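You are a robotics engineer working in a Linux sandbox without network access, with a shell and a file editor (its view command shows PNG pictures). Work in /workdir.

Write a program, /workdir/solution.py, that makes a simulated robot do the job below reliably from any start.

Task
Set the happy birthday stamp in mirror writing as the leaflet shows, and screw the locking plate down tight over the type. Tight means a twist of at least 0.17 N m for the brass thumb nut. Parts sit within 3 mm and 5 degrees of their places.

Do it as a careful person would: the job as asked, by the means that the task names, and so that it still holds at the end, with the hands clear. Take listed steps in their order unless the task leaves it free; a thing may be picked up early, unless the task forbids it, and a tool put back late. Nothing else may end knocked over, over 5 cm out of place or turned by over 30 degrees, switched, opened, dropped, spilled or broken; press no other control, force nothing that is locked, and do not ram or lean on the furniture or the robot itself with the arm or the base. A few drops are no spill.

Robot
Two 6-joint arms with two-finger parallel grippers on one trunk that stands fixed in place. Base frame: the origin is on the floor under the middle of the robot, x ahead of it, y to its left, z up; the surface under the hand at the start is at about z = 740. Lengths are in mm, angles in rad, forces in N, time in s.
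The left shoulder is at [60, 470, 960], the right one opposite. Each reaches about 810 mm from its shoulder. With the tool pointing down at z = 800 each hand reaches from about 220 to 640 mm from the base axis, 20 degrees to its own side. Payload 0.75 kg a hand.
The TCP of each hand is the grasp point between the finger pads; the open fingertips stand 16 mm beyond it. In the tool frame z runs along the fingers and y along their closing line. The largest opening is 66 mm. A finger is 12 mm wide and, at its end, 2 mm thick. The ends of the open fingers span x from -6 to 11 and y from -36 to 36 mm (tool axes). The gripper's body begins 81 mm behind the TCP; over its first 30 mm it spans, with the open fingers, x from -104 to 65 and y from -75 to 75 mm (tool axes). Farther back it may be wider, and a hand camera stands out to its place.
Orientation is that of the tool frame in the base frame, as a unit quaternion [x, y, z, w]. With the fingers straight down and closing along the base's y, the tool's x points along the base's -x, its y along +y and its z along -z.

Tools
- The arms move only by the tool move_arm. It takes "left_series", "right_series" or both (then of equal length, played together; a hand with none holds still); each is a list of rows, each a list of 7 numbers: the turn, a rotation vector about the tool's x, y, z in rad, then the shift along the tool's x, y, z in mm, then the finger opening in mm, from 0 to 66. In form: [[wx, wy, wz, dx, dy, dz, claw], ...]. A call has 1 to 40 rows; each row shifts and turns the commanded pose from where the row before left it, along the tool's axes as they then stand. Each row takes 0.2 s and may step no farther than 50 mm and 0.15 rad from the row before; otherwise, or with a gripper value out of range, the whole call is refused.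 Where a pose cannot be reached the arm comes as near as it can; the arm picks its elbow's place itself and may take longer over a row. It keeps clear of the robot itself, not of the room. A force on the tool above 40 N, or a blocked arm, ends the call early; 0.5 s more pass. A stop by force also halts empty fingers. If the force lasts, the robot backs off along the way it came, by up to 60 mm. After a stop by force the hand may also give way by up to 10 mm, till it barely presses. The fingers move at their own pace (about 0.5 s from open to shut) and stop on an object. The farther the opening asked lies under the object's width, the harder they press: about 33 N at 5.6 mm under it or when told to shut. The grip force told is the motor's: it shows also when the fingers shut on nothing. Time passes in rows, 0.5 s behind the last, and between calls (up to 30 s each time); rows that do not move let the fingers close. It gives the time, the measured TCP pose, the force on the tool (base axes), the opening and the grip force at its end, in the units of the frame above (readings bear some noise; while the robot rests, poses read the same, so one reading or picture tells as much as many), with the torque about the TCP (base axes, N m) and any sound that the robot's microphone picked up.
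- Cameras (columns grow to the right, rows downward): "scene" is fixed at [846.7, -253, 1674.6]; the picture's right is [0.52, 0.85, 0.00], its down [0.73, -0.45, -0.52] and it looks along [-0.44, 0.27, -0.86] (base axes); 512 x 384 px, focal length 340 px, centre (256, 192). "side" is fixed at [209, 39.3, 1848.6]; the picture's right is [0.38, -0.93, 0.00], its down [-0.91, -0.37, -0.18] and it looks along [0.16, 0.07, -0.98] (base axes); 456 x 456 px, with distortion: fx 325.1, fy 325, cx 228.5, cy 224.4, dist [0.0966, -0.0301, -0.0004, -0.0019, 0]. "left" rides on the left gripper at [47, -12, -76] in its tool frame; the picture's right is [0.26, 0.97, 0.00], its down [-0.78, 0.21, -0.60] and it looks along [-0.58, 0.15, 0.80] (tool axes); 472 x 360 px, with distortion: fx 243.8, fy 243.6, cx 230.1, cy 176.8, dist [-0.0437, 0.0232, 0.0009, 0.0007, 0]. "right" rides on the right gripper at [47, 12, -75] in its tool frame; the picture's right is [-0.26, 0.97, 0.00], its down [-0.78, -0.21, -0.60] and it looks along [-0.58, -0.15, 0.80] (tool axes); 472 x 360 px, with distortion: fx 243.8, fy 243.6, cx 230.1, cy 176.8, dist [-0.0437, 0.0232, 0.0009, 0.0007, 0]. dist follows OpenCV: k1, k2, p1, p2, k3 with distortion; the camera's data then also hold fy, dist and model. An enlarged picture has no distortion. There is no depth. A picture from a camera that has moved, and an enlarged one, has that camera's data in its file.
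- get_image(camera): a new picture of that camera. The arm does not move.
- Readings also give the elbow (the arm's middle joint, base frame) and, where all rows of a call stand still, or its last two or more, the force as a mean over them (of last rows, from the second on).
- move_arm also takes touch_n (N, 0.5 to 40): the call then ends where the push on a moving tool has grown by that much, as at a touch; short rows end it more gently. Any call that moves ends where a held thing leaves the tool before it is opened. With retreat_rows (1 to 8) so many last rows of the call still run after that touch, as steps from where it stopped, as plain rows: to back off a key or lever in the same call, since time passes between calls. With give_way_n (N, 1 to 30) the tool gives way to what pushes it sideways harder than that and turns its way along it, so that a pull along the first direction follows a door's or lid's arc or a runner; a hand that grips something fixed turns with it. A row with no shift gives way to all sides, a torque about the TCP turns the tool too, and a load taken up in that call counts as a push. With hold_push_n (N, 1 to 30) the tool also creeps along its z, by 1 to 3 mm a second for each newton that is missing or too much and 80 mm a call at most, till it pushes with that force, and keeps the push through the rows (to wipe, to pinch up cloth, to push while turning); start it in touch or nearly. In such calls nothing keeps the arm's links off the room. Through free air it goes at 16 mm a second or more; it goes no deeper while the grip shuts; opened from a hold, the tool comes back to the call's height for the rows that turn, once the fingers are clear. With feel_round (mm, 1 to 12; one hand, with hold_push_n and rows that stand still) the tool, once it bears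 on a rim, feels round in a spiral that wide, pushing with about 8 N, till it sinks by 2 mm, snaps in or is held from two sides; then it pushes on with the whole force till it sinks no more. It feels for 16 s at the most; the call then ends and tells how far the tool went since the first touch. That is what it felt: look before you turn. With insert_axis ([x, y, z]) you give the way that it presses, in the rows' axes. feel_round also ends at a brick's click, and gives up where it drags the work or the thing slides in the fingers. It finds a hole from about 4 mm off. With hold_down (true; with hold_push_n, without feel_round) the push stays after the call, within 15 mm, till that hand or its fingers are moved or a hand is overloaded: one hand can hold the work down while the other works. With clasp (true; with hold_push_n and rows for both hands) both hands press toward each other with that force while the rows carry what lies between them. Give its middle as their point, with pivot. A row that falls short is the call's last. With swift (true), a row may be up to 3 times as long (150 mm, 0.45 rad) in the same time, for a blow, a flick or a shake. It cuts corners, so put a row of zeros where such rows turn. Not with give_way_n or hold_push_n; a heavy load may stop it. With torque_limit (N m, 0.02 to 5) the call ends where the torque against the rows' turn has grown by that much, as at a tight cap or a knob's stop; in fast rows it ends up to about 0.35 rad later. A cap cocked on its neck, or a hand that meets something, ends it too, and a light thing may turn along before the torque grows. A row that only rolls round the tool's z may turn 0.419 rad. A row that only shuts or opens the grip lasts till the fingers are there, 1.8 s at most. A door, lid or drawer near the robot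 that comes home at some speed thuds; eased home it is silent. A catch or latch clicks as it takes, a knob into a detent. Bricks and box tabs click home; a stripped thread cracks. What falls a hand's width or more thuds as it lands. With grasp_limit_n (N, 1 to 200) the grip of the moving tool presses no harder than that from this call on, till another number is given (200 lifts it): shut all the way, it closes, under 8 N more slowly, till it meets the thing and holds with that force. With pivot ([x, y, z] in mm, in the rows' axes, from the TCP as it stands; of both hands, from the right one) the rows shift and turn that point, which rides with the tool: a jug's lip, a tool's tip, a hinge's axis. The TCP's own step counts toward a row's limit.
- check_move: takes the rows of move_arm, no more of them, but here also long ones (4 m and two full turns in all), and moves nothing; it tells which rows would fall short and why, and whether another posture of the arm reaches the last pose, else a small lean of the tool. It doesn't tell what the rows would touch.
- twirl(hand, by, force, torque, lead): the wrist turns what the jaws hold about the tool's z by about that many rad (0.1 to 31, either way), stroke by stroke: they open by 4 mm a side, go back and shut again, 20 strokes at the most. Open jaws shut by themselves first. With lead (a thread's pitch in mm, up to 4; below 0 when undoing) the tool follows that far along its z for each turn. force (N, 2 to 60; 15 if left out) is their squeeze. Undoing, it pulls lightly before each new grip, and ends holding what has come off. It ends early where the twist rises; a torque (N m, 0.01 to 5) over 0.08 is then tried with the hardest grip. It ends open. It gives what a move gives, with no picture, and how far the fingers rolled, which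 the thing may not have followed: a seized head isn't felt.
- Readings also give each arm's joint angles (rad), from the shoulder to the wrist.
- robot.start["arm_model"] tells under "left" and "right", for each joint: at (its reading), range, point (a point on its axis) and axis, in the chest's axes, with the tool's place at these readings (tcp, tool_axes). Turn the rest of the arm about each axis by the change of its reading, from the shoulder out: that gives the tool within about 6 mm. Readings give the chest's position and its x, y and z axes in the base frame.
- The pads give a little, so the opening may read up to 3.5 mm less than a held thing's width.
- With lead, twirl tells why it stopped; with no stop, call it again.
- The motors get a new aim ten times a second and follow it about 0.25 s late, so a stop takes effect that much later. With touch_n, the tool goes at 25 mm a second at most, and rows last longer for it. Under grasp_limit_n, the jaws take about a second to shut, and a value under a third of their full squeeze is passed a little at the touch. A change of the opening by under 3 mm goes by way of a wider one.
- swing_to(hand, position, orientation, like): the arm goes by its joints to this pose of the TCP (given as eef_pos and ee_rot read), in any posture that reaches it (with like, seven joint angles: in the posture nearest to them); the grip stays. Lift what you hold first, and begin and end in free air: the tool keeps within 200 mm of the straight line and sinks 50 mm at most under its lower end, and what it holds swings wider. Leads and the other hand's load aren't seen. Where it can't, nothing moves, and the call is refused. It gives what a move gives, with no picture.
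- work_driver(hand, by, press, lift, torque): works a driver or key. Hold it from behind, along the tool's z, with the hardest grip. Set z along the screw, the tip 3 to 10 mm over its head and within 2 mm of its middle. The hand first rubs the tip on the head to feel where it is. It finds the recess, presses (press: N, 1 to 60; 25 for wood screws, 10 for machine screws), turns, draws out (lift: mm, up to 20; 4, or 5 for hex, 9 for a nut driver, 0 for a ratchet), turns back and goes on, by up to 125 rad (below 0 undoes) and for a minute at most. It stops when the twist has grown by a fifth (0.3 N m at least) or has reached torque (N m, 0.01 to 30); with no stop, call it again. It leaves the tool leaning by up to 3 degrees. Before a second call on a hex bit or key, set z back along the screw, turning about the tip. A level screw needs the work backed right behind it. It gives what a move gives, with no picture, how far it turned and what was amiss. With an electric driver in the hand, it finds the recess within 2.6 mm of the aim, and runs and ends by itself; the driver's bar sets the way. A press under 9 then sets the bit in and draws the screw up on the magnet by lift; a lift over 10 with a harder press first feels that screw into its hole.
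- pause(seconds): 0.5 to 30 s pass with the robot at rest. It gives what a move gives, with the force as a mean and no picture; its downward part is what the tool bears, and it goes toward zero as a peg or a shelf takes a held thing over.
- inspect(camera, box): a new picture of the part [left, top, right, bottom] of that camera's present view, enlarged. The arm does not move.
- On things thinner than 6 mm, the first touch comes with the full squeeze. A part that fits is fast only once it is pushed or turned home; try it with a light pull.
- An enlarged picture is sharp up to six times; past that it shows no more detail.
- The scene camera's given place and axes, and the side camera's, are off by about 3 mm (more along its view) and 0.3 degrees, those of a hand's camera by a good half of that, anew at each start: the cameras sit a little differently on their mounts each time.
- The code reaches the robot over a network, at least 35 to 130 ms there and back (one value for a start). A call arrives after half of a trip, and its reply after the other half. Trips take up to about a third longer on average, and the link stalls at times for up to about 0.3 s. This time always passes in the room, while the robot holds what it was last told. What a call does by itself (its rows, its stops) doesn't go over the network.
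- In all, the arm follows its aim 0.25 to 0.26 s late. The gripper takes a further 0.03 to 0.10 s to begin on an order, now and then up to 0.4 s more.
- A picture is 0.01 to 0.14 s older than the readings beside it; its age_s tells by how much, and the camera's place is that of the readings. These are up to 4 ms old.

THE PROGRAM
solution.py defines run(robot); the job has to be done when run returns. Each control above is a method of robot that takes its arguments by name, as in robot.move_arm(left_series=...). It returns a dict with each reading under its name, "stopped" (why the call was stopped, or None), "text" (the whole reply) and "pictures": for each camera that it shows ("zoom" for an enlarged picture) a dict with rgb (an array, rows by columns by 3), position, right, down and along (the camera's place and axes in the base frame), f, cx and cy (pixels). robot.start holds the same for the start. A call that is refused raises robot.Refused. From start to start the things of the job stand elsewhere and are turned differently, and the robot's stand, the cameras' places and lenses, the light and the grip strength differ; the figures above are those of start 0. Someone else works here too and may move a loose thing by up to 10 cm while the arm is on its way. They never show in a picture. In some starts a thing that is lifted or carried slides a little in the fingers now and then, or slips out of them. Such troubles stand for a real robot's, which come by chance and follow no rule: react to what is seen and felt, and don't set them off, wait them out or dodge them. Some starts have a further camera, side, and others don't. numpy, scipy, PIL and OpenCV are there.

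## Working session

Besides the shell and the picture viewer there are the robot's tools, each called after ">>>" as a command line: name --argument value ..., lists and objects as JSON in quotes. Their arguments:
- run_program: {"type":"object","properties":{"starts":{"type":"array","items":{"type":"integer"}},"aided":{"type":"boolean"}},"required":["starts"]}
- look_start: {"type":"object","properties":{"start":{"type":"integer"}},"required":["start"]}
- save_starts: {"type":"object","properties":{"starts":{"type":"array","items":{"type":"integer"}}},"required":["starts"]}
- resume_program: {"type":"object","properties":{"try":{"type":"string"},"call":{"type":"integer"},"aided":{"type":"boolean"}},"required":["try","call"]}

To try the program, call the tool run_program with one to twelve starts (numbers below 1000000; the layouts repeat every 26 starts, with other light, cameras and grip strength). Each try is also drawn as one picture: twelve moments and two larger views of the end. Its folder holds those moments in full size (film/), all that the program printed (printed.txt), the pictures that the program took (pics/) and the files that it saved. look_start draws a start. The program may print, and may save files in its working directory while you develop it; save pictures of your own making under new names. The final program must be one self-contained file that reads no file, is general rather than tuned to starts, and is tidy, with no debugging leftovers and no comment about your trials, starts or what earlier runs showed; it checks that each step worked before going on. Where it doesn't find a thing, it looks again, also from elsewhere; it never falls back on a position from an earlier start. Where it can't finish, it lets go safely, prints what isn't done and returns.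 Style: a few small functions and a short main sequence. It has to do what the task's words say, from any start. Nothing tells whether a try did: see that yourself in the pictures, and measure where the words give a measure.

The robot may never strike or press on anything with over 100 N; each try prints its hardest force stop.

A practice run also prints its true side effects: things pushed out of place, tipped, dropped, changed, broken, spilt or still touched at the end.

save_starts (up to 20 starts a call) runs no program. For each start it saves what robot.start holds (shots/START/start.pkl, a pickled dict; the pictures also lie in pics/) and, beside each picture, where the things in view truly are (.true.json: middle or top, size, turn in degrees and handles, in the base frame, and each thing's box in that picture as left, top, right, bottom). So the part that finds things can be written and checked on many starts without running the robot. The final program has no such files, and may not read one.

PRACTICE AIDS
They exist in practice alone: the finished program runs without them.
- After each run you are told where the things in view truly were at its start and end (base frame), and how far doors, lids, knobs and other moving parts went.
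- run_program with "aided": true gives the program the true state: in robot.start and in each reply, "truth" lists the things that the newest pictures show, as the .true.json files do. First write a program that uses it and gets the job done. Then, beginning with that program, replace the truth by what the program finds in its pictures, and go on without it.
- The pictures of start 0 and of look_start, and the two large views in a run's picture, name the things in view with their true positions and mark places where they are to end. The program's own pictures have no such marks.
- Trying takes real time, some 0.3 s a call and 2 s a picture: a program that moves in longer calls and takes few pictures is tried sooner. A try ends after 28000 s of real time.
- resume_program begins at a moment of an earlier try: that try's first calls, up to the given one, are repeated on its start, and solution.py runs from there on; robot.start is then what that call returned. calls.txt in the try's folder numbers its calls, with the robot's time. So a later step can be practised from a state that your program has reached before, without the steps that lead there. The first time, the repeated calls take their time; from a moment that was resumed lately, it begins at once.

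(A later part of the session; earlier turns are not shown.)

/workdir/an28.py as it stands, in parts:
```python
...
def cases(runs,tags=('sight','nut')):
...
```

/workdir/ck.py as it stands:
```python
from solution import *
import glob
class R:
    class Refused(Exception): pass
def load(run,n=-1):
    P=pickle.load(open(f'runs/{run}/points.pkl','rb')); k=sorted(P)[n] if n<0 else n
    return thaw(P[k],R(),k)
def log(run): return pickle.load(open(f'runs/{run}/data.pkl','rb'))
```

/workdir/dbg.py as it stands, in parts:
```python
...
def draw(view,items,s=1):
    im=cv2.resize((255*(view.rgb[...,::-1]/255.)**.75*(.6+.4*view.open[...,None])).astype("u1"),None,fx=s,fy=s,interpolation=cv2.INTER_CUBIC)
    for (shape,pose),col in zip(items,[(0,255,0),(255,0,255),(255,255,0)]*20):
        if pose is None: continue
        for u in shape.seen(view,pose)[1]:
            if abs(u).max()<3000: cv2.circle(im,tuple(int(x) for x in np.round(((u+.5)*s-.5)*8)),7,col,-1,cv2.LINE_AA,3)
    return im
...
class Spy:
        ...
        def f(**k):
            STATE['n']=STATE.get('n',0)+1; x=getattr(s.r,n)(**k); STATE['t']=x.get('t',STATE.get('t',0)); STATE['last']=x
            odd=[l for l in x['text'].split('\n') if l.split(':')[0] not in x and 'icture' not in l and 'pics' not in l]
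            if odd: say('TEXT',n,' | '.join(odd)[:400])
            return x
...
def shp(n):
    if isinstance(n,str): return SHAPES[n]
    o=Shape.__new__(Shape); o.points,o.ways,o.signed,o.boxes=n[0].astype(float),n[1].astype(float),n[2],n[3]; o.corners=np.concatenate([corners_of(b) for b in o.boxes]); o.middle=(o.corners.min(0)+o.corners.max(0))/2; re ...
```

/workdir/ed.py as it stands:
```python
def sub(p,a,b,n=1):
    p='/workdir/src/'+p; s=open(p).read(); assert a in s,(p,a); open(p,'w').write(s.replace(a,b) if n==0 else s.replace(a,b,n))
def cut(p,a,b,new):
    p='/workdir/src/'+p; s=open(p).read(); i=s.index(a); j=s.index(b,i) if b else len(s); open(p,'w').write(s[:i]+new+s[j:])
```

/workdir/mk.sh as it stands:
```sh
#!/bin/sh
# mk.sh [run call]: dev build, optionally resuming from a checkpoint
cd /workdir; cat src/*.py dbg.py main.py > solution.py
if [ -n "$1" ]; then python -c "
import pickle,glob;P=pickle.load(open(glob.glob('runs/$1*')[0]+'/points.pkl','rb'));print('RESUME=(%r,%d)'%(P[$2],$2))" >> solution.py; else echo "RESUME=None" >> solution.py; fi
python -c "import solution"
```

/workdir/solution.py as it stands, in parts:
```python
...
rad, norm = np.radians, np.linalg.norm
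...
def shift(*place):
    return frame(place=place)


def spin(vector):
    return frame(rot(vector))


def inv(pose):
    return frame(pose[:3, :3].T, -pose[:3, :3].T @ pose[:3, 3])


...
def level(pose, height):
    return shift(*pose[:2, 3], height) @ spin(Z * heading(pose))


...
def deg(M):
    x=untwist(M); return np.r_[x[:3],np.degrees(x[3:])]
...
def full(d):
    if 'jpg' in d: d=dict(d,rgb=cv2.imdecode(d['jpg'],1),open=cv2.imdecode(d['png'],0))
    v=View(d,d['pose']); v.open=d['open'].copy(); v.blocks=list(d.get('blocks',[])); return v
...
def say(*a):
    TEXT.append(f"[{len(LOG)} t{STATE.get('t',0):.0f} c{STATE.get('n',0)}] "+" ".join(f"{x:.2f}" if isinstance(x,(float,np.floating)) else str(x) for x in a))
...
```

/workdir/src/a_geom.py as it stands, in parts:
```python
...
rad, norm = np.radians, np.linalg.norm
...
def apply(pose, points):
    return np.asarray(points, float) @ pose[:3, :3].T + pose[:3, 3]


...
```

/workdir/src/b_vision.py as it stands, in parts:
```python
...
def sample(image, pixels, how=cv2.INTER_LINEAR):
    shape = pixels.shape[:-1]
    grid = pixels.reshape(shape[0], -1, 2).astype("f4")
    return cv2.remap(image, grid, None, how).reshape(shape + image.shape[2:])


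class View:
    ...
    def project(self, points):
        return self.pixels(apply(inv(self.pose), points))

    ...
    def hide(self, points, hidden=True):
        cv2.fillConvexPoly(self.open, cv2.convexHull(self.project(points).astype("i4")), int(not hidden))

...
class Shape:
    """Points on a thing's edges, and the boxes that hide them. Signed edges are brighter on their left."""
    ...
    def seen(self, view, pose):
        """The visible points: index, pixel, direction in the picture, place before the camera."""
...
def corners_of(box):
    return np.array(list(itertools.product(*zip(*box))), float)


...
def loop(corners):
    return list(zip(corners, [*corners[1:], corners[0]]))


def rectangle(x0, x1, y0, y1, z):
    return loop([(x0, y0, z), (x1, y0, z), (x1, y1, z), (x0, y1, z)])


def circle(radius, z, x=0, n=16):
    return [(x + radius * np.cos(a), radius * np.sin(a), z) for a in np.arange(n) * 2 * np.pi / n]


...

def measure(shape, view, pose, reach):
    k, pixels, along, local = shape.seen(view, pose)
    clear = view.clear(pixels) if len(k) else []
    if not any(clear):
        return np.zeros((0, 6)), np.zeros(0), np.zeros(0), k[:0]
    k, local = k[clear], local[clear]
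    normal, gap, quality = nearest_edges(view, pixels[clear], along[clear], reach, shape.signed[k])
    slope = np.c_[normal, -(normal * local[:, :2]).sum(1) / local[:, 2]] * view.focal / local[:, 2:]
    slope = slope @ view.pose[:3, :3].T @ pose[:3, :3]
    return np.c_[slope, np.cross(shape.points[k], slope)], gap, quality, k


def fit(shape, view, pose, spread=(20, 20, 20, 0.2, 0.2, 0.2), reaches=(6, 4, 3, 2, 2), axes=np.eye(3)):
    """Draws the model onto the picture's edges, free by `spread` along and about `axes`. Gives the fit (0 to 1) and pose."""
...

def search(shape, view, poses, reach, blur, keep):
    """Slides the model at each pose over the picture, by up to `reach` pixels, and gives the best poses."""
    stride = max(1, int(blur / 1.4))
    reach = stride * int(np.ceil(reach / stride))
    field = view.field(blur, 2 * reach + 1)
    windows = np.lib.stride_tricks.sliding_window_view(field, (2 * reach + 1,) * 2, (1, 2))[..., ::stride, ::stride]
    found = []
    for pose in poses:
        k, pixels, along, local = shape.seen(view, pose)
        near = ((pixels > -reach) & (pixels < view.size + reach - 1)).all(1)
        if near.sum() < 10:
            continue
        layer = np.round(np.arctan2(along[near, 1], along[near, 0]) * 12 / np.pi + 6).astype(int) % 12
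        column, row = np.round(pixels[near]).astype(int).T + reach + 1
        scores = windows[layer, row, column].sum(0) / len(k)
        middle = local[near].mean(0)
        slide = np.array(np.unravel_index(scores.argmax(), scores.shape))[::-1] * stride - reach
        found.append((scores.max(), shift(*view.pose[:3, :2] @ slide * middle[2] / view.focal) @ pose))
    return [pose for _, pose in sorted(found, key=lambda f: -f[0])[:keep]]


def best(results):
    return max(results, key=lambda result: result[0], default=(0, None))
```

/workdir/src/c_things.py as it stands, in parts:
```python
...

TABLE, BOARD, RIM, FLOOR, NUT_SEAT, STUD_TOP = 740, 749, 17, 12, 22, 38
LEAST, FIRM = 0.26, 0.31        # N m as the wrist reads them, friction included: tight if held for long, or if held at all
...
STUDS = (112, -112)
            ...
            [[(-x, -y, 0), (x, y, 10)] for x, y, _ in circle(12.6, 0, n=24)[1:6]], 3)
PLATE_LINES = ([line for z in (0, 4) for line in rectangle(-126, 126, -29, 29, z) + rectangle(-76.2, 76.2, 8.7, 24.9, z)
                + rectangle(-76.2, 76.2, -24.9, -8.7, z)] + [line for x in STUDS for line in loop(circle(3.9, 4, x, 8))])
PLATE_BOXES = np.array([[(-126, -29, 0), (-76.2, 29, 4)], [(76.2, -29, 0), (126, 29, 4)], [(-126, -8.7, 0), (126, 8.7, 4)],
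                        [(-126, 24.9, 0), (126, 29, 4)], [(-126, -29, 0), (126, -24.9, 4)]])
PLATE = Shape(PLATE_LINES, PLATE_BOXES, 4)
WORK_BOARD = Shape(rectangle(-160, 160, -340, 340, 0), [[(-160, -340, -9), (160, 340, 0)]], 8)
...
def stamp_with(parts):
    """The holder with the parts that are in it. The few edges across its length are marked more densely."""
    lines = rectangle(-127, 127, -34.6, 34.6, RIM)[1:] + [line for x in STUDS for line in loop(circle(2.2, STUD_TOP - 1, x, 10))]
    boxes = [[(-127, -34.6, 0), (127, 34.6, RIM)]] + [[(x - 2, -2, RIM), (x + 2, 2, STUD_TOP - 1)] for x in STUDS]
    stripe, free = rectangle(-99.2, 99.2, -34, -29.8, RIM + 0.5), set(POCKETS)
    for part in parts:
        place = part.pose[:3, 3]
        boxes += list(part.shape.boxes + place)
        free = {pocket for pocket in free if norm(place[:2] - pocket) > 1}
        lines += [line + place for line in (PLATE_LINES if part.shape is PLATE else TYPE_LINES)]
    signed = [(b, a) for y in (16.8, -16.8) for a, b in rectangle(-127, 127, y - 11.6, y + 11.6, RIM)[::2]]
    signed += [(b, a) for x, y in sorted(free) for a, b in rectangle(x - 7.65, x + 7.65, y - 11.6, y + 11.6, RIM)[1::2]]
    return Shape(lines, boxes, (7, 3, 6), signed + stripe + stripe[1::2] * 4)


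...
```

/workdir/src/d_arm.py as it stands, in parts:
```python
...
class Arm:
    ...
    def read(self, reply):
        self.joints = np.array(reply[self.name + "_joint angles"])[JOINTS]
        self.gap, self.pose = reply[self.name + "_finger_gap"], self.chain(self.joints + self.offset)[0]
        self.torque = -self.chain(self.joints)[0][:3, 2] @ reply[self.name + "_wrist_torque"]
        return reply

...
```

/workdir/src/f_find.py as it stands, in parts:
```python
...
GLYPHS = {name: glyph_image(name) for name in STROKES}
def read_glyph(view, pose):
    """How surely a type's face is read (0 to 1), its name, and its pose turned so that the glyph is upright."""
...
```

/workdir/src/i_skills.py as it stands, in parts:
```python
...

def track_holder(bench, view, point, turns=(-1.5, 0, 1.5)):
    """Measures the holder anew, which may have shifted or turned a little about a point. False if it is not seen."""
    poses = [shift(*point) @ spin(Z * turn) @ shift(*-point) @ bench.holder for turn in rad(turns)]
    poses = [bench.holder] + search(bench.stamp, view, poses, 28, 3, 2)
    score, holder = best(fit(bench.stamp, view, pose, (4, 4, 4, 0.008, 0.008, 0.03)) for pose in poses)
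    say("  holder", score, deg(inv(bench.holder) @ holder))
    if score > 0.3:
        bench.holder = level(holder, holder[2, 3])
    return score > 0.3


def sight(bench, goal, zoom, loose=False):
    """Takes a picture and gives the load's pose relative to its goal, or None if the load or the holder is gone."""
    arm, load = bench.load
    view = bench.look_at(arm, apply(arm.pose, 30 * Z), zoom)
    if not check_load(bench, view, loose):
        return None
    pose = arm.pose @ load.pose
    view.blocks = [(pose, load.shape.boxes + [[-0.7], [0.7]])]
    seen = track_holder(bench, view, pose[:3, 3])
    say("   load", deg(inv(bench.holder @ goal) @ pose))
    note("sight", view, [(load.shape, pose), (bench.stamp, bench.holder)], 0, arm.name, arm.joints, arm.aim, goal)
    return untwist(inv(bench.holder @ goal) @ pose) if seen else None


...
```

View /workdir/v/a.png

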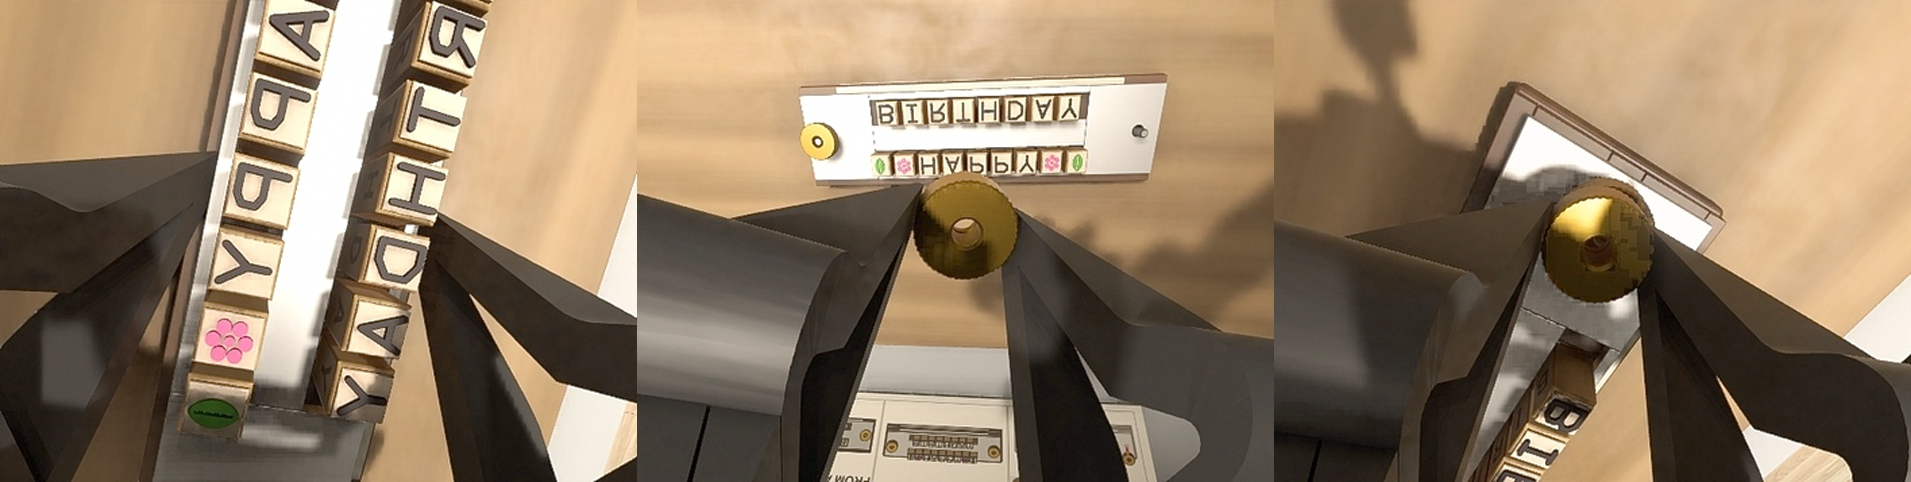

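```bash
cd /workdir && python - <<'E'
from ed import *
cut('c_things.py','PLATE_LINES = ','PLATE_BOXES','''PLATE_TOP = (rectangle(-126, 126, -29, 29, 4) + rectangle(-76, 76, -29, 29, 4)[1::2]
             + [((-76, y, 4), (76, y, 4)) for y in (-24.9, -8.7, 8.7, 24.9)])
''')
sub('c_things.py','PLATE = Shape(PLATE_LINES, PLATE_BOXES, 4)','''PLATE = Shape(PLATE_TOP + rectangle(-126, 126, -29, 29, 0) + [line for x in STUDS for line in loop(circle(3.9, 4, x, 8))],
              PLATE_BOXES, (5, 3, 3))''')
sub('c_things.py','PLATE_LINES if part','PLATE_TOP if part')
sub('c_things.py','''rectangle(-127, 127, -34.6, 34.6, RIM)[1:] + [line for x in STUDS for line in loop(circle(2.2, STUD_TOP - 1, x, 10))]''','''rectangle(-127, 127, -34.6, 34.6, RIM)[1:]''')
sub('c_things.py','[[(x - 2, -2, RIM), (x + 2, 2, STUD_TOP - 1)] for x in STUDS]','[[(x - 3, -3, RIM), (x + 3, 3, STUD_TOP)] for x in STUDS]')
sub('c_things.py','TABLE, BOARD, RIM, FLOOR, NUT_SEAT, STUD_TOP = 740, 749, 17, 12, 22, 38','TABLE, BOARD = 740, 749\nFLOOR, RIM, PLATE_SEAT, NUT_SEAT, STUD_TOP = 12, 17, 19, 23, 38        # heights in the holder')
cut('i_skills.py','def track_holder(','def sight(','''def track_holder(bench, view, point, turns=(-1.5, 0, 1.5)):
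    """Measures the holder anew, which may have shifted or turned a little about a point. False if it is not seen."""
    stamp, spread = bench.stamp, (3, 3, 1.5, 0.008, 0.008, 0.03)
    poses = [shift(*point) @ spin(Z * turn) @ shift(*-point) @ bench.holder for turn in rad(turns)]
    holder = best(fit(stamp, view, pose, spread) for pose in [bench.holder] + search(stamp, view, poses, 28, 3, 2))[1]
    holder = holder @ shift((inv(holder) @ bench.holder)[0, 3], 0, 0)
    slides = np.arange(-20, 20.1, 0.5)
    marks = crosswise(stamp, view, holder, slides) - 0.006 * abs(slides)
    peaks = [i for i in np.argsort(-marks) if marks[i] == marks[max(i - 3, 0):i + 4].max()][:3]
    found = [fit(stamp, view, holder @ shift(slides[i], 0, 0), spread, (3, 3, 2, 2)) for i in peaks]
    k = np.argmax([score + crosswise(stamp, view, pose, [0])[0] - 0.006 * abs(slides[i]) for (score, pose), i in zip(found, peaks)])
    score, holder = found[k]
    say("  holder", score, deg(inv(bench.holder) @ holder), marks[peaks], slides[peaks], k)
    if score > 0.3:
        bench.holder = level(holder, holder[2, 3])
    return score > 0.3


''')
sub('b_vision.py','def search(shape','''def crosswise(shape, view, pose, slides):
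    """For each slide along its length: the share of a model's crossing edges that the picture shows."""
    shares = []
    for slide in slides:
        _, gaps, quality, k = measure(shape, view, pose @ shift(slide, 0, 0), 2, abs(shape.ways[:, 0]) < 0.5)
        shares.append((quality * np.exp(-0.5 * (gaps / 1.1) ** 2)).sum() / (len(k) + 8))
    return np.array(shares)


def search(shape''')
sub('b_vision.py','''def measure(shape, view, pose, reach):
    k, pixels, along, local = shape.seen(view, pose)
    clear = view.clear(pixels) if len(k) else []''','''def measure(shape, view, pose, reach, only=None):
    k, pixels, along, local = shape.seen(view, pose)
    clear = view.clear(pixels) & (only is None or only[k]) if len(k) else []''')
E
./mk.sh; cat > an30.py <<'E'
from an28 import *
import solution
from multiprocessing import Pool
class B: pass
C=cases(['029_start1','029_start19','029_start15'])[::2]+[c for c in cases(['029_start0']) if c[1]<96]
def one(n):
    run,i,l,parts=C[n]; v=full(l[1]); b=B(); rng=np.random.default_rng(n)
    for p in parts:
        if p.shape is PLATE: p.pose=shift(0,0,19)
    b.stamp=stamp_with(parts); H=l[2][-1][1]; R=[]; t=time.process_time()
    for dx in (0,-9,-4,5,10):
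        b.holder=H@shift(dx,*rng.normal(0,[1.5,1])*(dx!=0)); ok=track_holder(b,v,l[2][0][1][:3,3]); R.append(np.r_[deg(inv(H)@b.holder)[:3],float(TEXT[-1].split()[4])])
    return np.array(R),(time.process_time()-t)/5
if __name__=='__main__':
    cv2.setNumThreads(1)
    with Pool(2) as p: res=p.map(one,range(len(C)))
    bad=0
    for (run,i,l,parts),(R,t) in zip(C,res):
        if abs(R[:,:3]-R[0,:3]).max()>1.5 or abs(R[0,:2]).max()>1.5:
            bad+=1; print(run[4:],i,len(parts),'dx',R[:,0].round(1),'y',R[0,1].round(1),'z',R[:,2].round(0),'s',R[0,3])
    print(bad,len(C),'t',np.mean([t for _,t in res]),'score',np.percentile([R[0,3] for R,_ in res],[0,5,50]))
E
OMP_NUM_THREADS=1 python an30.py
```

```text
start1 59 2 dx [ 0.  -0.   0.1  0.  15.6] y 0.0 z [ 0. -0.  0.  0. -7.] s 0.65
start1 61 2 dx [-0.  -0.  -0.9 -0.  16.8] y -0.0 z [-0. -0. -1. -0. -0.] s 0.6
start1 63 2 dx [ -0.2  -2.4  -0.2 -15.2  16.8] y -0.1 z [-0. -1. -0.  1. -0.] s 0.6
start1 88 5 dx [-0.1  0.1 -0.1 -0.1 17. ] y 0.0 z [-0.  0. -0. -0.  0.] s 0.63
start1 98 7 dx [-0.  -0.1 -0.  14.3 -0.1] y -0.0 z [-0.  0. -0. -5.  0.] s 0.76
start1 100 7 dx [-0.1  2.7 -0.1 -0.  18.9] y 0.1 z [-0. -2. -0. -0. -2.] s 0.67
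start1 105 8 dx [-0.1 -0.1 -0.1  1.9 16.2] y 0.1 z [-0. -0. -0. -2.  0.] s 0.67
start1 110 9 dx [ 0.  -0.4 -0.   0.  16.8] y 0.0 z [-0. -0. -0. -0. -0.] s 0.64
start1 112 9 dx [ 0.1  0.1 -0.3  3.   0.1] y 0.0 z [0. 0. 0. 4. 0.] s 0.6
start1 122 10 dx [-3.  -3.4 -3.5 -3.  -3.4] y 0.2 z [-1. -1. -1. -1. -1.] s 0.56
start1 124 10 dx [-0.8 -2.7 -2.6 -2.3 -2.7] y -1.0 z [ 0. -1. -1. -1. -1.] s 0.47
start1 131 11 dx [ 0.2 -3.7  0.3  0.1 -0.2] y 0.1 z [ 0. -6.  0.  0. -0.] s 0.65
start1 135 11 dx [-0.2 -0.9 -0.7  1.6  0.1] y -0.8 z [-1. -0. -0.  1. -1.] s 0.52
start1 137 11 dx [-0.   0.2  0.   0.3  2.5] y 0.0 z [-0. -0.  0.  0.  2.] s 0.55
start1 139 11 dx [-3.7 -3.2 -3.7 -3.1 -3.6] y -0.1 z [-0. -1. -1.  0. -1.] s 0.49
start1 141 11 dx [-0.5 -7.  -0.8  0.1  0. ] y 0.1 z [-1. -2. -1.  0. -0.] s 0.49
start1 151 13 dx [-0.   1.9 -0.  -0.   7.2] y 0.0 z [-0. -3. -0. -0. -9.] s 0.71
start1 153 13 dx [  2.2 -12.9  -0.6   2.5   5.7] y -0.0 z [-0. -2.  1. -0. -5.] s 0.6
start1 165 14 dx [  0.2 -14.8  -0.   -0.1  17.4] y 0.1 z [-0. -6. -0. -0. -2.] s 0.58
start1 173 15 dx [-0.1 -1.8 -0.1 -0.1  0.1] y 0.0 z [0. 3. 0. 0. 0.] s 0.69
start1 175 15 dx [0.2 2.3 1.7 1.8 6.8] y -0.0 z [-0. -5. -5. -3. -5.] s 0.58
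start1 180 16 dx [-0.1 -0.2 -0.2  1.2 -0.1] y -0.1 z [ 0. -2. -0. -0. -0.] s 0.63
start19 56 2 dx [ 0.  -0.9 -0.   0.1  0. ] y -0.0 z [-0. -4. -0.  0. -0.] s 0.71
start19 68 4 dx [-0.1  0.9 -0.  -0.1 -0.1] y 0.2 z [ 0. -2. -0.  0.  0.] s 0.65
start19 73 5 dx [ -0.  -16.8  -0.    0.   16.8] y -0.0 z [-0.  0. -0. -0. -0.] s 0.7
start19 83 6 dx [-0.   0.6 -0.  17.6 17.6] y 0.0 z [ 0. -2.  0. -2. -3.] s 0.71
start19 88 7 dx [-0.  -0.2 -0.1  0.  -0. ] y 0.1 z [-0. -3. -0.  1. -0.] s 0.7
start19 93 8 dx [-0.2  0.7 -0.3 -0.3 -0.3] y 0.1 z [ 0. -3.  1. -2. -1.] s 0.71
start19 95 8 dx [-0.1 -0.1 -0.2 -0.2  2.4] y -0.1 z [ 0.  0. -0. -0. -2.] s 0.7
start19 109 10 dx [ 0.1  0.3  0.   0.1 -1.4] y 0.1 z [-0. -2.  0. -0.  4.] s 0.62
start19 114 11 dx [-0.   0.1  0.7  2.5 10. ] y 0.1 z [-0. -0.  1.  2.  0.] s 0.58
start19 124 12 dx [ 0.2 -0.8  0.3 -2.1  0.2] y 0.2 z [ 0. -2. -0. -4.  0.] s 0.65
start19 132 13 dx [ -0.  -17.    0.1  16.5   0. ] y 0.0 z [ 0. -2.  1. -1. -4.] s 0.67
start19 139 14 dx [  0.  -15.6 -16.9   0.1   0. ] y -0.1 z [-0. -6.  1. -2. -0.] s 0.62
start19 144 15 dx [-0.1 -0.3 -0.1  0.8  0.9] y 0.2 z [-0. -4.  2. -4. -4.] s 0.64
start19 154 16 dx [-0.6  0.4  0.1  0.5 -0.7] y -1.0 z [ 1. -5.  4. -3.  0.] s 0.48
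start19 160 17 dx [-0.1 -0.1 -0.1 -0.1 16.7] y 0.0 z [-0. -0. -0. -0. -0.] s 0.71
start19 162 17 dx [-0.1 -0.1 -0.1 -0.1 16.7] y 0.1 z [-0. -0. -0. -0. -0.] s 0.7
start19 167 18 dx [0.  0.1 0.1 0.1 0.4] y -0.6 z [-0.  2.  0. -1. -2.] s 0.5
start19 173 18 dx [-0.5 -0.7  1.8 -0.6 -0.6] y -0.8 z [-2. -0.  1. -2. -2.] s 0.49
start19 177 18 dx [ 0. -9. -4.  5. 10.] y 0.0 z [0. 0. 1. 0. 1.] s 0.17
start19 180 18 dx [1.9 0.4 1.9 2.7 3.6] y 0.1 z [-1. -2. -1. -0.  4.] s 0.62
start19 182 18 dx [1.8 0.5 0.4 3.4 3.7] y 0.1 z [-1. -2. -2.  1.  2.] s 0.65
start19 184 18 dx [1.9 0.6 1.9 3.6 3.9] y 0.1 z [-1. -2. -1.  1.  2.] s 0.63
start19 186 18 dx [ 1.2 -0.5 -0.1  2.4  3.2] y 0.3 z [-0. -1. -1.  2.  3.] s 0.64
start19 188 18 dx [-0.1 -1.8 -1.8 -0.4  0.2] y 0.2 z [ 0. -2. -2.  1.  4.] s 0.67
start19 190 18 dx [-1.3 -1.3 -1.3  0.7  0.9] y 0.6 z [ 0. -1. -1.  1.  4.] s 0.6
start19 203 18 dx [-1.6 -1.6 -0.2 -1.6 -1.6] y -0.0 z [-0.  0. -0. -0. -0.] s 0.65
start19 212 18 dx [ 0.8 -1.4 -1.4 -1.2  1. ] y 0.5 z [ 1. -1. -1.  0.  4.] s 0.64
start19 214 18 dx [-0.1 -1.3 -1.3  0.7  1.1] y 0.3 z [ 0. -1. -1.  1.  3.] s 0.59
start19 216 18 dx [-1.  -1.3 -1.4  0.7  0.9] y 0.6 z [ 1. -1. -1.  1.  4.] s 0.61
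start19 218 18 dx [-0.1 -2.5 -1.2  0.8  1. ] y 0.4 z [ 0. -2. -1.  1.  3.] s 0.62
start19 220 18 dx [-0.1 -2.  -2.   0.4  0.1] y 0.2 z [ 0. -2. -2.  2.  3.] s 0.64
start19 222 18 dx [ 0.5 -1.4 -1.4  1.1  1.1] y 0.9 z [ 1. -1. -1.  3.  3.] s 0.57
start19 229 18 dx [-1.6 -0.6 -1.  -1.5 -1.5] y 0.1 z [-0. -0. -0. -0. -0.] s 0.64
start19 231 18 dx [-1.5 -1.  -1.5 -0.2 -0.3] y -0.2 z [-1. -1. -1. -1. -1.] s 0.61
start19 235 18 dx [-1.6 -1.6 -1.5 -1.6 -1.4] y 0.0 z [-0. -0. -1. -0. -1.] s 0.64
start15 45 0 dx [-0.  -2.1  0.   0.9  0. ] y 0.0 z [ 0.  3.  0. -2.  0.] s 0.69
start15 52 1 dx [-0.   0.  -0.3 -0.  -0.4] y 0.0 z [-0. -4. -5.  0. -5.] s 0.69
start15 57 2 dx [-0.  -0.6  0.  -0.  -0.2] y 0.1 z [ 0. -3. -0.  0. -2.] s 0.7
start0 43 0 dx [-0.   0.  -1.9 -0.   0. ] y -0.0 z [-0. -0. -5. -0. -0.] s 0.69
start0 44 0 dx [ 0.1  0.1 -0.2 16.8  0.1] y 0.0 z [ 0.  0. -0.  0.  0.] s 0.66
start0 58 2 dx [ 0.   0.   0.   0.  -0.4] y -0.0 z [-0. -0. -0. -0. -3.] s 0.7
start0 59 2 dx [  0.  -15.5  -0.3   1.6  -1.8] y 0.0 z [-0.  3. -1.  3. -6.] s 0.67
start0 66 3 dx [ 0.2 -0.3  0.2  0.2  0.2] y 0.1 z [ 0. -3.  0.  0.  0.] s 0.76
start0 69 3 dx [ 0.1  0.1  0.   0.1 -0.8] y 0.0 z [ 0.  0. -1.  0. -3.] s 0.67
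start0 70 3 dx [  0.1 -18.2   0.1   0.1   0.1] y 0.0 z [-0. -3. -0.  0. -0.] s 0.66
start0 71 3 dx [  0.1 -15.9   0.1   0.1  -0.9] y 0.0 z [ 0. -9. -0.  0. -3.] s 0.65
start0 72 3 dx [ 0.  -0.9  0.  -0.   0. ] y 0.1 z [-0. -2. -0.  0.  0.] s 0.66
start0 77 4 dx [-0.   2.5 -4.4  4.9  0.4] y -0.0 z [ 0.  2. -1.  4. -0.] s 0.52
start0 78 4 dx [  1.5   1.5 -16.7   1.9   0.7] y 1.3 z [ 1. -0. -7.  1. -1.] s 0.63
start0 79 4 dx [-3.5 -3.6 -4.  -5.4 -3.6] y 0.7 z [ 1.  1.  2. -0.  1.] s 0.58
start0 80 4 dx [-7.  -4.2 -4.2 -6.2 -4.3] y -0.1 z [0. 2. 2. 0. 2.] s 0.54
start0 81 4 dx [-17.9  -6.7  -5.9  -6.3  10.3] y -0.1 z [-1.  2.  1. -7.  0.] s 0.45
start0 82 4 dx [ -6.9 -17.4  -7.   -5.4  -6.3] y -0.0 z [ 0. -0. -4. -7.  1.] s 0.43
start0 83 4 dx [-19.6  -7.8  -7.7  -7.7  -7.6] y 3.5 z [-3.  0.  0.  0.  0.] s 0.53
start0 84 4 dx [-3.8 -9.2 -4.1 -6.9 -4.8] y 1.6 z [ 4. -6.  3.  0.  2.] s 0.49
start0 85 4 dx [-5.9 -5.9 -6.9 -7.9 -5.9] y 1.0 z [ 1.  2.  1. -0.  2.] s 0.65
start0 86 4 dx [-6.2 -6.4 -5.9 -5.9 -5.9] y 1.1 z [1. 1. 3. 2. 2.] s 0.62
start0 87 4 dx [-6.3 -8.4 -9.4 -9.1 -6.8] y 6.2 z [-4.  0. -8. -7.  2.] s 0.34
start0 91 4 dx [-16.7 -16.7 -16.7 -15.1   0.2] y -0.0 z [0. 0. 0. 1. 0.] s 0.74
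start0 92 4 dx [-15.6 -15.6 -15.5 -14.8   1.1] y 0.0 z [-0. -0. -1.  1. -1.] s 0.75
start0 93 4 dx [-14.6 -15.3 -14.6 -14.6  -0.9] y -0.2 z [-0. -2. -0.  0. -3.] s 0.75
start0 94 4 dx [-16.6 -16.5 -16.5  -1.5  -1.5] y -0.2 z [-0. -1. -0. -1. -1.] s 0.73
start0 95 4 dx [-17.2 -17.2 -17.4  -0.   -0.4] y -0.5 z [-1. -0. -1.  0. -1.] s 0.73
85 135 t 0.7695698454962961 score [0.17 0.49 0.65]
```

```bash
cd /workdir && python - <<'E'
from ed import *
cut('b_vision.py','def crosswise(','def search(shape','''def evidence(shape, view, pose):
    """How much the picture speaks for a pose: edges that it shows count for it, missing ones against."""
    _, gaps, quality, _ = measure(shape, view, pose, 2)
    return (quality * np.exp(-0.5 * (gaps / 0.9) ** 2) - 0.3).sum()


def layers(along):
    return np.round(np.arctan2(along[:, 1], along[:, 0]) * 12 / np.pi + 6).astype(int) % 12


def glide(shape, view, poses, length, width, step, keep):
    """Shifts the model at each pose within its plane, lengthwise and sideways, and gives the best distinct poses."""
    grid = np.mgrid[-length:length + 0.1:step, -width:width + 0.1:step].reshape(2, -1).T
    field, found, kept = view.field(3, 1), [], []
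    for pose in poses:
        k, _, along, local = shape.seen(view, pose)
        pixels = view.pixels(local.astype("f4") + (grid @ pose[:3, :2].T @ view.pose[:3, :3]).astype("f4")[:, None])
        column, row = np.moveaxis(np.clip(pixels + 1.5, 0, view.size + 1).astype(int), -1, 0)
        scores = field[layers(along), row, column].sum(1)
        found += [(scores[i], pose @ shift(*grid[i], 0)) for i in np.argsort(-scores)[:40]]
    for _, pose in sorted(found, key=lambda f: -f[0]):
        if len(kept) < keep and all(norm(pose[:3, 3] - other[:3, 3]) > 2.2 * step for other in kept):
            kept.append(pose)
    return kept


''')
sub('b_vision.py','''def measure(shape, view, pose, reach, only=None):''','''def measure(shape, view, pose, reach):''')
sub('b_vision.py','''view.clear(pixels) & (only is None or only[k]) if len(k)''','''view.clear(pixels) if len(k)''')
sub('b_vision.py','''        layer = np.round(np.arctan2(along[near, 1], along[near, 0]) * 12 / np.pi + 6).astype(int) % 12
''','')
sub('b_vision.py','windows[layer, row, column]','windows[layers(along[near]), row, column]')
cut('i_skills.py','def track_holder(','def sight(','''def track_holder(bench, view, point, length=8, turn=1.5):
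    """Measures the holder anew, which may have shifted, or turned about a point by some degrees. False if it is not seen."""
    stamp, old = bench.stamp, bench.holder
    poses = [shift(*point) @ spin(Z * angle) @ shift(*-point) @ old for angle in rad(np.arange(-turn, turn + 0.1, 1.5))]
    poses = glide(stamp, view, [old], 0, 0, 1, 1) + glide(stamp, view, poses, length, min(length, 12), 1 + (length > 20) / 2, 5)
    found = [fit(stamp, view, pose, (2, 2, 1.5, 0.008, 0.008, 0.02), (4, 3, 2, 2)) for pose in poses]

    def likely(pose):
        moved = apply(pose @ inv(old), point) - point
        return evidence(stamp, view, pose) - min(0.6 * norm(moved[:2]), 8) - 0.5 * moved[2] ** 2

    score, holder = max(found, key=lambda f: likely(f[1]))
    say("  holder", score, deg(inv(old) @ holder))
    if score > 0.35:
        bench.holder = level(holder, holder[2, 3])
    return score > 0.35


''')
s=open('an30.py').read()
s=s.replace("b.stamp=stamp_with(parts);","""b.stamp=stamp_with(parts); v.blocks=[]; ld=shp(l[2][0][0]); P=l[2][0][1]
    for box in ld.boxes: v.hide(apply(P,corners_of(box+[[-.8],[.8]])))
    high=l[0]=='sight' and (inv(l[2][-1][1]@l[7])@P)[2,3]>18
   """).replace("for dx in (0,-9,-4,5,10):","for dx in ((0,-9,17,-35,60) if high else (0,-6,-3,3,6)):").replace("ok=track_holder(b,v,l[2][0][1][:3,3])","ok=track_holder(b,v,P[:3,3],105 if high else 8)").replace("print(run[4:],i,len(parts),","print(run[9:],i,len(parts),").replace("R[:,0].round(1),'y',R[0,1].round(1)","R[:,0].round(1),'y',R[0,1].round(0)").replace("abs(R[:,:3]-R[0,:3]).max()>1.5 or abs(R[0,:2]).max()>1.5","abs(R[:,:3]-R[0,:3]).max()>1.5 or abs(R[0,:2]).max()>2")
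s=s.replace("            bad+=1; print","            bad+=1\n            if bad<40: print")
open('an30.py','w').write(s)
E
./mk.sh; OMP_NUM_THREADS=1 python an30.py | sed 's/  */ /g'
```

```text
1 100 7 dx [-0. 1.8 0.2 0.1 0. ] y 0.0 z [-0. -2. 0. -0. -0.] s 0.7
1 110 9 dx [-0. 16.9 16.8 16.7 16.7] y 0.0 z [-0. 0. -0. -0. -0.] s 0.64
1 122 10 dx [-3. -3.4 -3.5 -3.4 -1.4] y 0.0 z [-1. -1. -1. -1. 0.] s 0.52
1 124 10 dx [-2.1 -2.1 -2.6 -2.6 -2.1] y 0.0 z [-1. -0. -1. -1. -0.] s 0.55
1 137 11 dx [-0. -0.9 0.5 -0.1 2.1] y 0.0 z [-0. -1. 0. -0. 2.] s 0.55
1 139 11 dx [-3.1 -2.6 -3.5 -3.5 -3.4] y -0.0 z [-0. 0. -1. -1. -0.] s 0.46
1 151 13 dx [-0. 0. 16.8 16.8 -0. ] y -0.0 z [-0. -0. -0. -0. -0.] s 0.71
1 153 13 dx [2.3 2.5 0.6 1.7 1.6] y -0.0 z [-0. -0. 2. 1. 0.] s 0.59
19 132 13 dx [-0. -0. 0.1 -0.6 -0. ] y 0.0 z [0. 0. 1. 2. 0.] s 0.66
19 154 16 dx [-0.6 -0.9 -0.6 -0.4 6. ] y 0.0 z [0. 0. 1. 0. 3.] s 0.4
19 160 17 dx [ -0.1 -0.1 -0.1 -16.9 -0.1] y 0.0 z [-0. -0. -0. -0. -0.] s 0.71
19 171 18 dx [-0.5 -0.4 -0.4 0.4 -0.2] y -0.0 z [-1. -1. -1. 1. -0.] s 0.41
19 177 18 dx [ 0. -9. 17. -35. 60.] y 0.0 z [0. 0. 1. 0. 1.] s 0.21
19 180 18 dx [3.2 1.3 2.9 3.5 1.9] y 1.0 z [ 0. -2. 1. 0. -1.] s 0.61
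19 182 18 dx [3.4 1.8 3.4 3.4 3.3] y 1.0 z [ 0. -1. 0. 1. 0.] s 0.67
19 184 18 dx [2.8 1.9 2.8 1.4 1.9] y 0.0 z [ 0. -1. 0. -1. -1.] s 0.65
19 186 18 dx [3. 0.2 2.2 2.9 3. ] y 1.0 z [ 1. -1. 1. 2. 1.] s 0.66
19 188 18 dx [-0. -0. -1.9 -0. 0.3] y 0.0 z [ 0. 0. -2. -0. 2.] s 0.66
19 195 18 dx [-0.2 -0.2 -0.1 0.1 33.2] y 0.0 z [-0. -0. -0. 0. -0.] s 0.62
19 220 18 dx [-0. -0.1 -0. -0. -2. ] y 0.0 z [ 0. 0. 0. 0. -2.] s 0.64
19 227 18 dx [-0.2 -0.2 -0.2 -0.2 33.1] y 0.0 z [-0. 0. 0. -0. -0.] s 0.63
19 235 18 dx [ 0.1 -1.5 0.1 0.1 0.1] y 0.0 z [-0. -1. -0. -0. -0.] s 0.58
0 77 4 dx [-1.9 -4.2 2.4 2.8 -0.1] y -1.0 z [ 2. -1. 2. 2. -0.] s 0.57
0 78 4 dx [ 1.3 -1.1 1. 2.1 1.3] y 1.0 z [1. 1. 0. 1. 1.] s 0.64
0 79 4 dx [-3.8 -6.2 -3.7 -5.6 10.6] y 1.0 z [ 1. -0. 1. -1. -0.] s 0.59
0 80 4 dx [-3.1 -4.3 -7. -5. 2.4] y -1.0 z [2. 2. 0. 1. 2.] s 0.57
0 81 4 dx [-6.3 -6. -6.8 0.7 -1.5] y 2.0 z [ 1. 1. 2. 1. -1.] s 0.53
0 82 4 dx [-6.9 -1.4 -6.1 -5. 1.5] y 2.0 z [ 1. -1. 2. 2. 1.] s 0.48
0 83 4 dx [-6.6 -7.2 -7.9 -1.8 -1.9] y 2.0 z [ 1. 1. 0. -2. -2.] s 0.5
0 84 4 dx [-6.8 -9.2 -5.5 5. 7.9] y 2.0 z [0. 2. 2. 0. 2.] s 0.51
0 85 4 dx [-6.1 -6.8 -5.9 8.2 7.4] y 1.0 z [ 1. 1. 2. -1. 1.] s 0.65
0 86 4 dx [-6.8 -6.4 -6.4 8.7 7. ] y 1.0 z [0. 1. 1. 2. 2.] s 0.54
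0 87 4 dx [-7.2 -7.4 -7.4 8.3 9.6] y 3.0 z [ 1. 1. 1. -1. 1.] s 0.66
0 91 4 dx [-16.7 -16.7 -15.6 -16.7 -16.7] y 0.0 z [0. 0. 1. 0. 0.] s 0.74
0 92 4 dx [ -0.3 -13.8 -0. -0.3 -0.3] y -0.0 z [-0. -0. 0. -0. -0.] s 0.6
0 93 4 dx [ 0.6 -13.8 -0.9 0.6 2.5] y -0.0 z [ 0. 1. -0. -0. 0.] s 0.54
0 94 4 dx [-0.6 -0.1 -0.5 -0.2 2.2] y -0.0 z [ 0. -1. 0. -1. 0.] s 0.51
0 95 4 dx [-0.2 -0.4 -2.1 -0.5 -0.3] y -1.0 z [-1. -1. -1. -0. -1.] s 0.56
38 135 t 0.6989080921348148 score [0.21 0.49 0.65]
```

```bash
cd /workdir && cat > an31.py <<'E'
from an28 import *
class B: pass
D={'free':[],'press':[]}
for run in ('029_start1','029_start19','029_start15'):
    L=log(run)
    for i in range(1,len(L)):
        if L[i][0]==L[i-1][0]=='sight' and L[i][2][0][0]=='TYPE':
            z=[(inv(L[j][2][-1][1]@L[j][7])@L[j][2][0][1])[2,3] for j in (i-1,i)]
            d=deg(inv(L[i-1][2][-1][1])@L[i][2][-1][1])[[0,1,2,5]]
            if z[0]>25: D['free'].append(d)
            elif z[1]<3: D['press'].append(d)
for k,d in D.items(): d=np.array(d); print(k,len(d),'mean',d.mean(0),'rms',np.sqrt((d**2).mean(0)),'max',abs(d).max(0))
C={(c[0],c[1]):c for c in cases(['029_start1','029_start19','029_start0'])}; ims=[]
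for key in (('029_start1',122),('029_start1',139),('029_start1',110),('029_start19',180)):
    run,i,l,parts=C[key]; v=full(l[1]); b=B()
    for p in parts:
        if p.shape is PLATE: p.pose=shift(0,0,19)
    b.stamp=stamp_with(parts); v.blocks=[]; P=l[2][0][1]
    for box in shp(l[2][0][0]).boxes: v.hide(apply(P,corners_of(box+[[-.8],[.8]])))
    b.holder=l[2][-1][1]; track_holder(b,v,P[:3,3]); print(key,deg(inv(l[2][-1][1]@l[7])@P)[:3],deg(inv(b.holder@l[7])@P)[:3])
    ims.append(draw(v,[(b.stamp,b.holder)],1.7))
cv2.imwrite('v/a.png',np.vstack([np.hstack(ims[:2]),np.hstack(ims[2:])]))
E
python an31.py
```

```text
free 39 mean [ 0.1  -0.24 -0.16 -0.  ] rms [0.6  0.58 0.58 0.12] max [1.32 1.37 1.34 0.39]
press 42 mean [-0.19  0.4  -0.05  0.19] rms [1.04 1.44 0.76 0.45] max [2.68 4.82 2.21 1.7 ]
('029_start1', 122) [-5.63 -0.76  5.7 ] [-2.53 -0.9   6.33]
('029_start1', 139) [3.39 0.43 0.83] [0.34 0.41 1.1 ]
('029_start1', 110) [ 0.64 -0.35 44.01] [ 0.69 -0.37 44.11]
('029_start19', 180) [ 1.6  -1.04  0.27] [ 3.19  1.78 -0.08]
```

View /workdir/v/a.png

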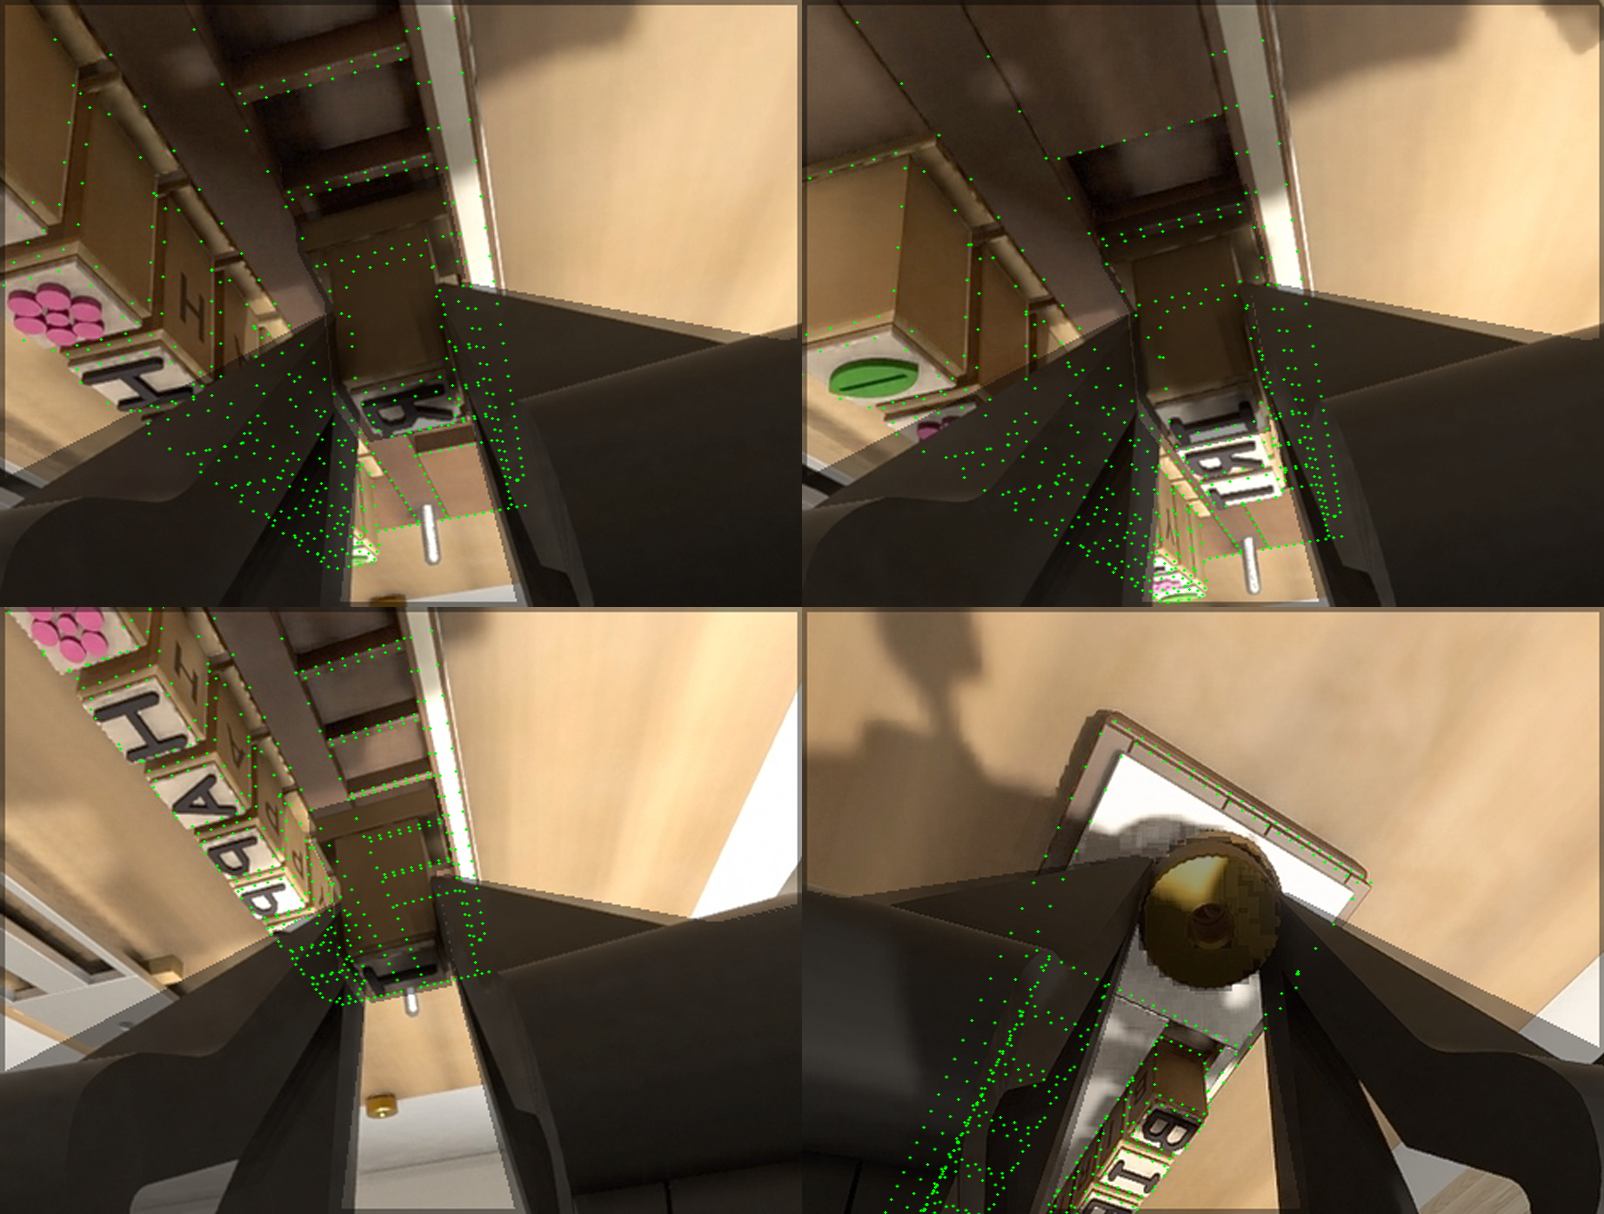

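```bash
cd /workdir && cat > an32.py <<'E'
from ck import *
steps=np.arange(-34,35)/5.06; F={}
for run in ('029_start1','029_start19','029_start15','029_start0'):
    for i,l in enumerate(log(run)):
        if l[0] in('hover','lifted','set') and l[2][0][0]=='TYPE':
            v=full(l[1]); P=l[2][0][1]; s,n,T=read_glyph(v,P)
            if n and s>.25:
                px=v.project(apply(T,np.dstack([*np.meshgrid(steps,steps),np.full((69,69),32.5)])))
                F.setdefault(n,[]).append((s,sample(v.rgb,px),l[0],run[9:],i))
for n,x in F.items(): print(n,len(x),np.percentile([a[0] for a in x],[0,25,50,100]).round(2),end='; ')
pickle.dump(F,open('faces.pkl','wb'))
x=F['flower'][:16]; row=np.hstack([cv2.resize((255*(a[1][...,::-1]/255.)**.7).astype('u1'),(110,110)) for a in x])
g=cv2.resize(cv2.normalize(GLYPHS['flower'],None,0,255,32).astype('u1'),(110,110)); row=np.hstack([row,cv2.cvtColor(g,8)])
print([(round(float(a[0]),2),a[2]) for a in x]); cv2.imwrite('v/a.png',row)
E
python an32.py
```

```text
P 23 [0.3  0.65 0.78 0.9 ]; A 21 [0.48 0.72 0.77 0.9 ]; H 23 [0.54 0.75 0.81 0.91]; flower 22 [0.29 0.47 0.57 0.75]; leaf 32 [0.43 0.66 0.75 0.92]; Y 19 [0.43 0.74 0.81 0.93]; T 6 [0.58 0.77 0.81 0.83]; R 9 [0.63 0.7  0.81 0.88]; I 6 [0.59 0.72 0.82 0.84]; B 8 [0.52 0.72 0.78 0.82]; D 11 [0.25 0.68 0.78 0.87]; [(0.57, 'hover'), (0.46, 'lifted'), (0.64, 'hover'), (0.66, 'hover'), (0.57, 'lifted'), (0.61, 'set'), (0.5, 'hover'), (0.43, 'lifted'), (0.57, 'set'), (0.61, 'hover'), (0.43, 'lifted'), (0.51, 'set'), (0.67, 'hover'), (0.29, 'lifted'), (0.5, 'set'), (0.69, 'hover')]
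```

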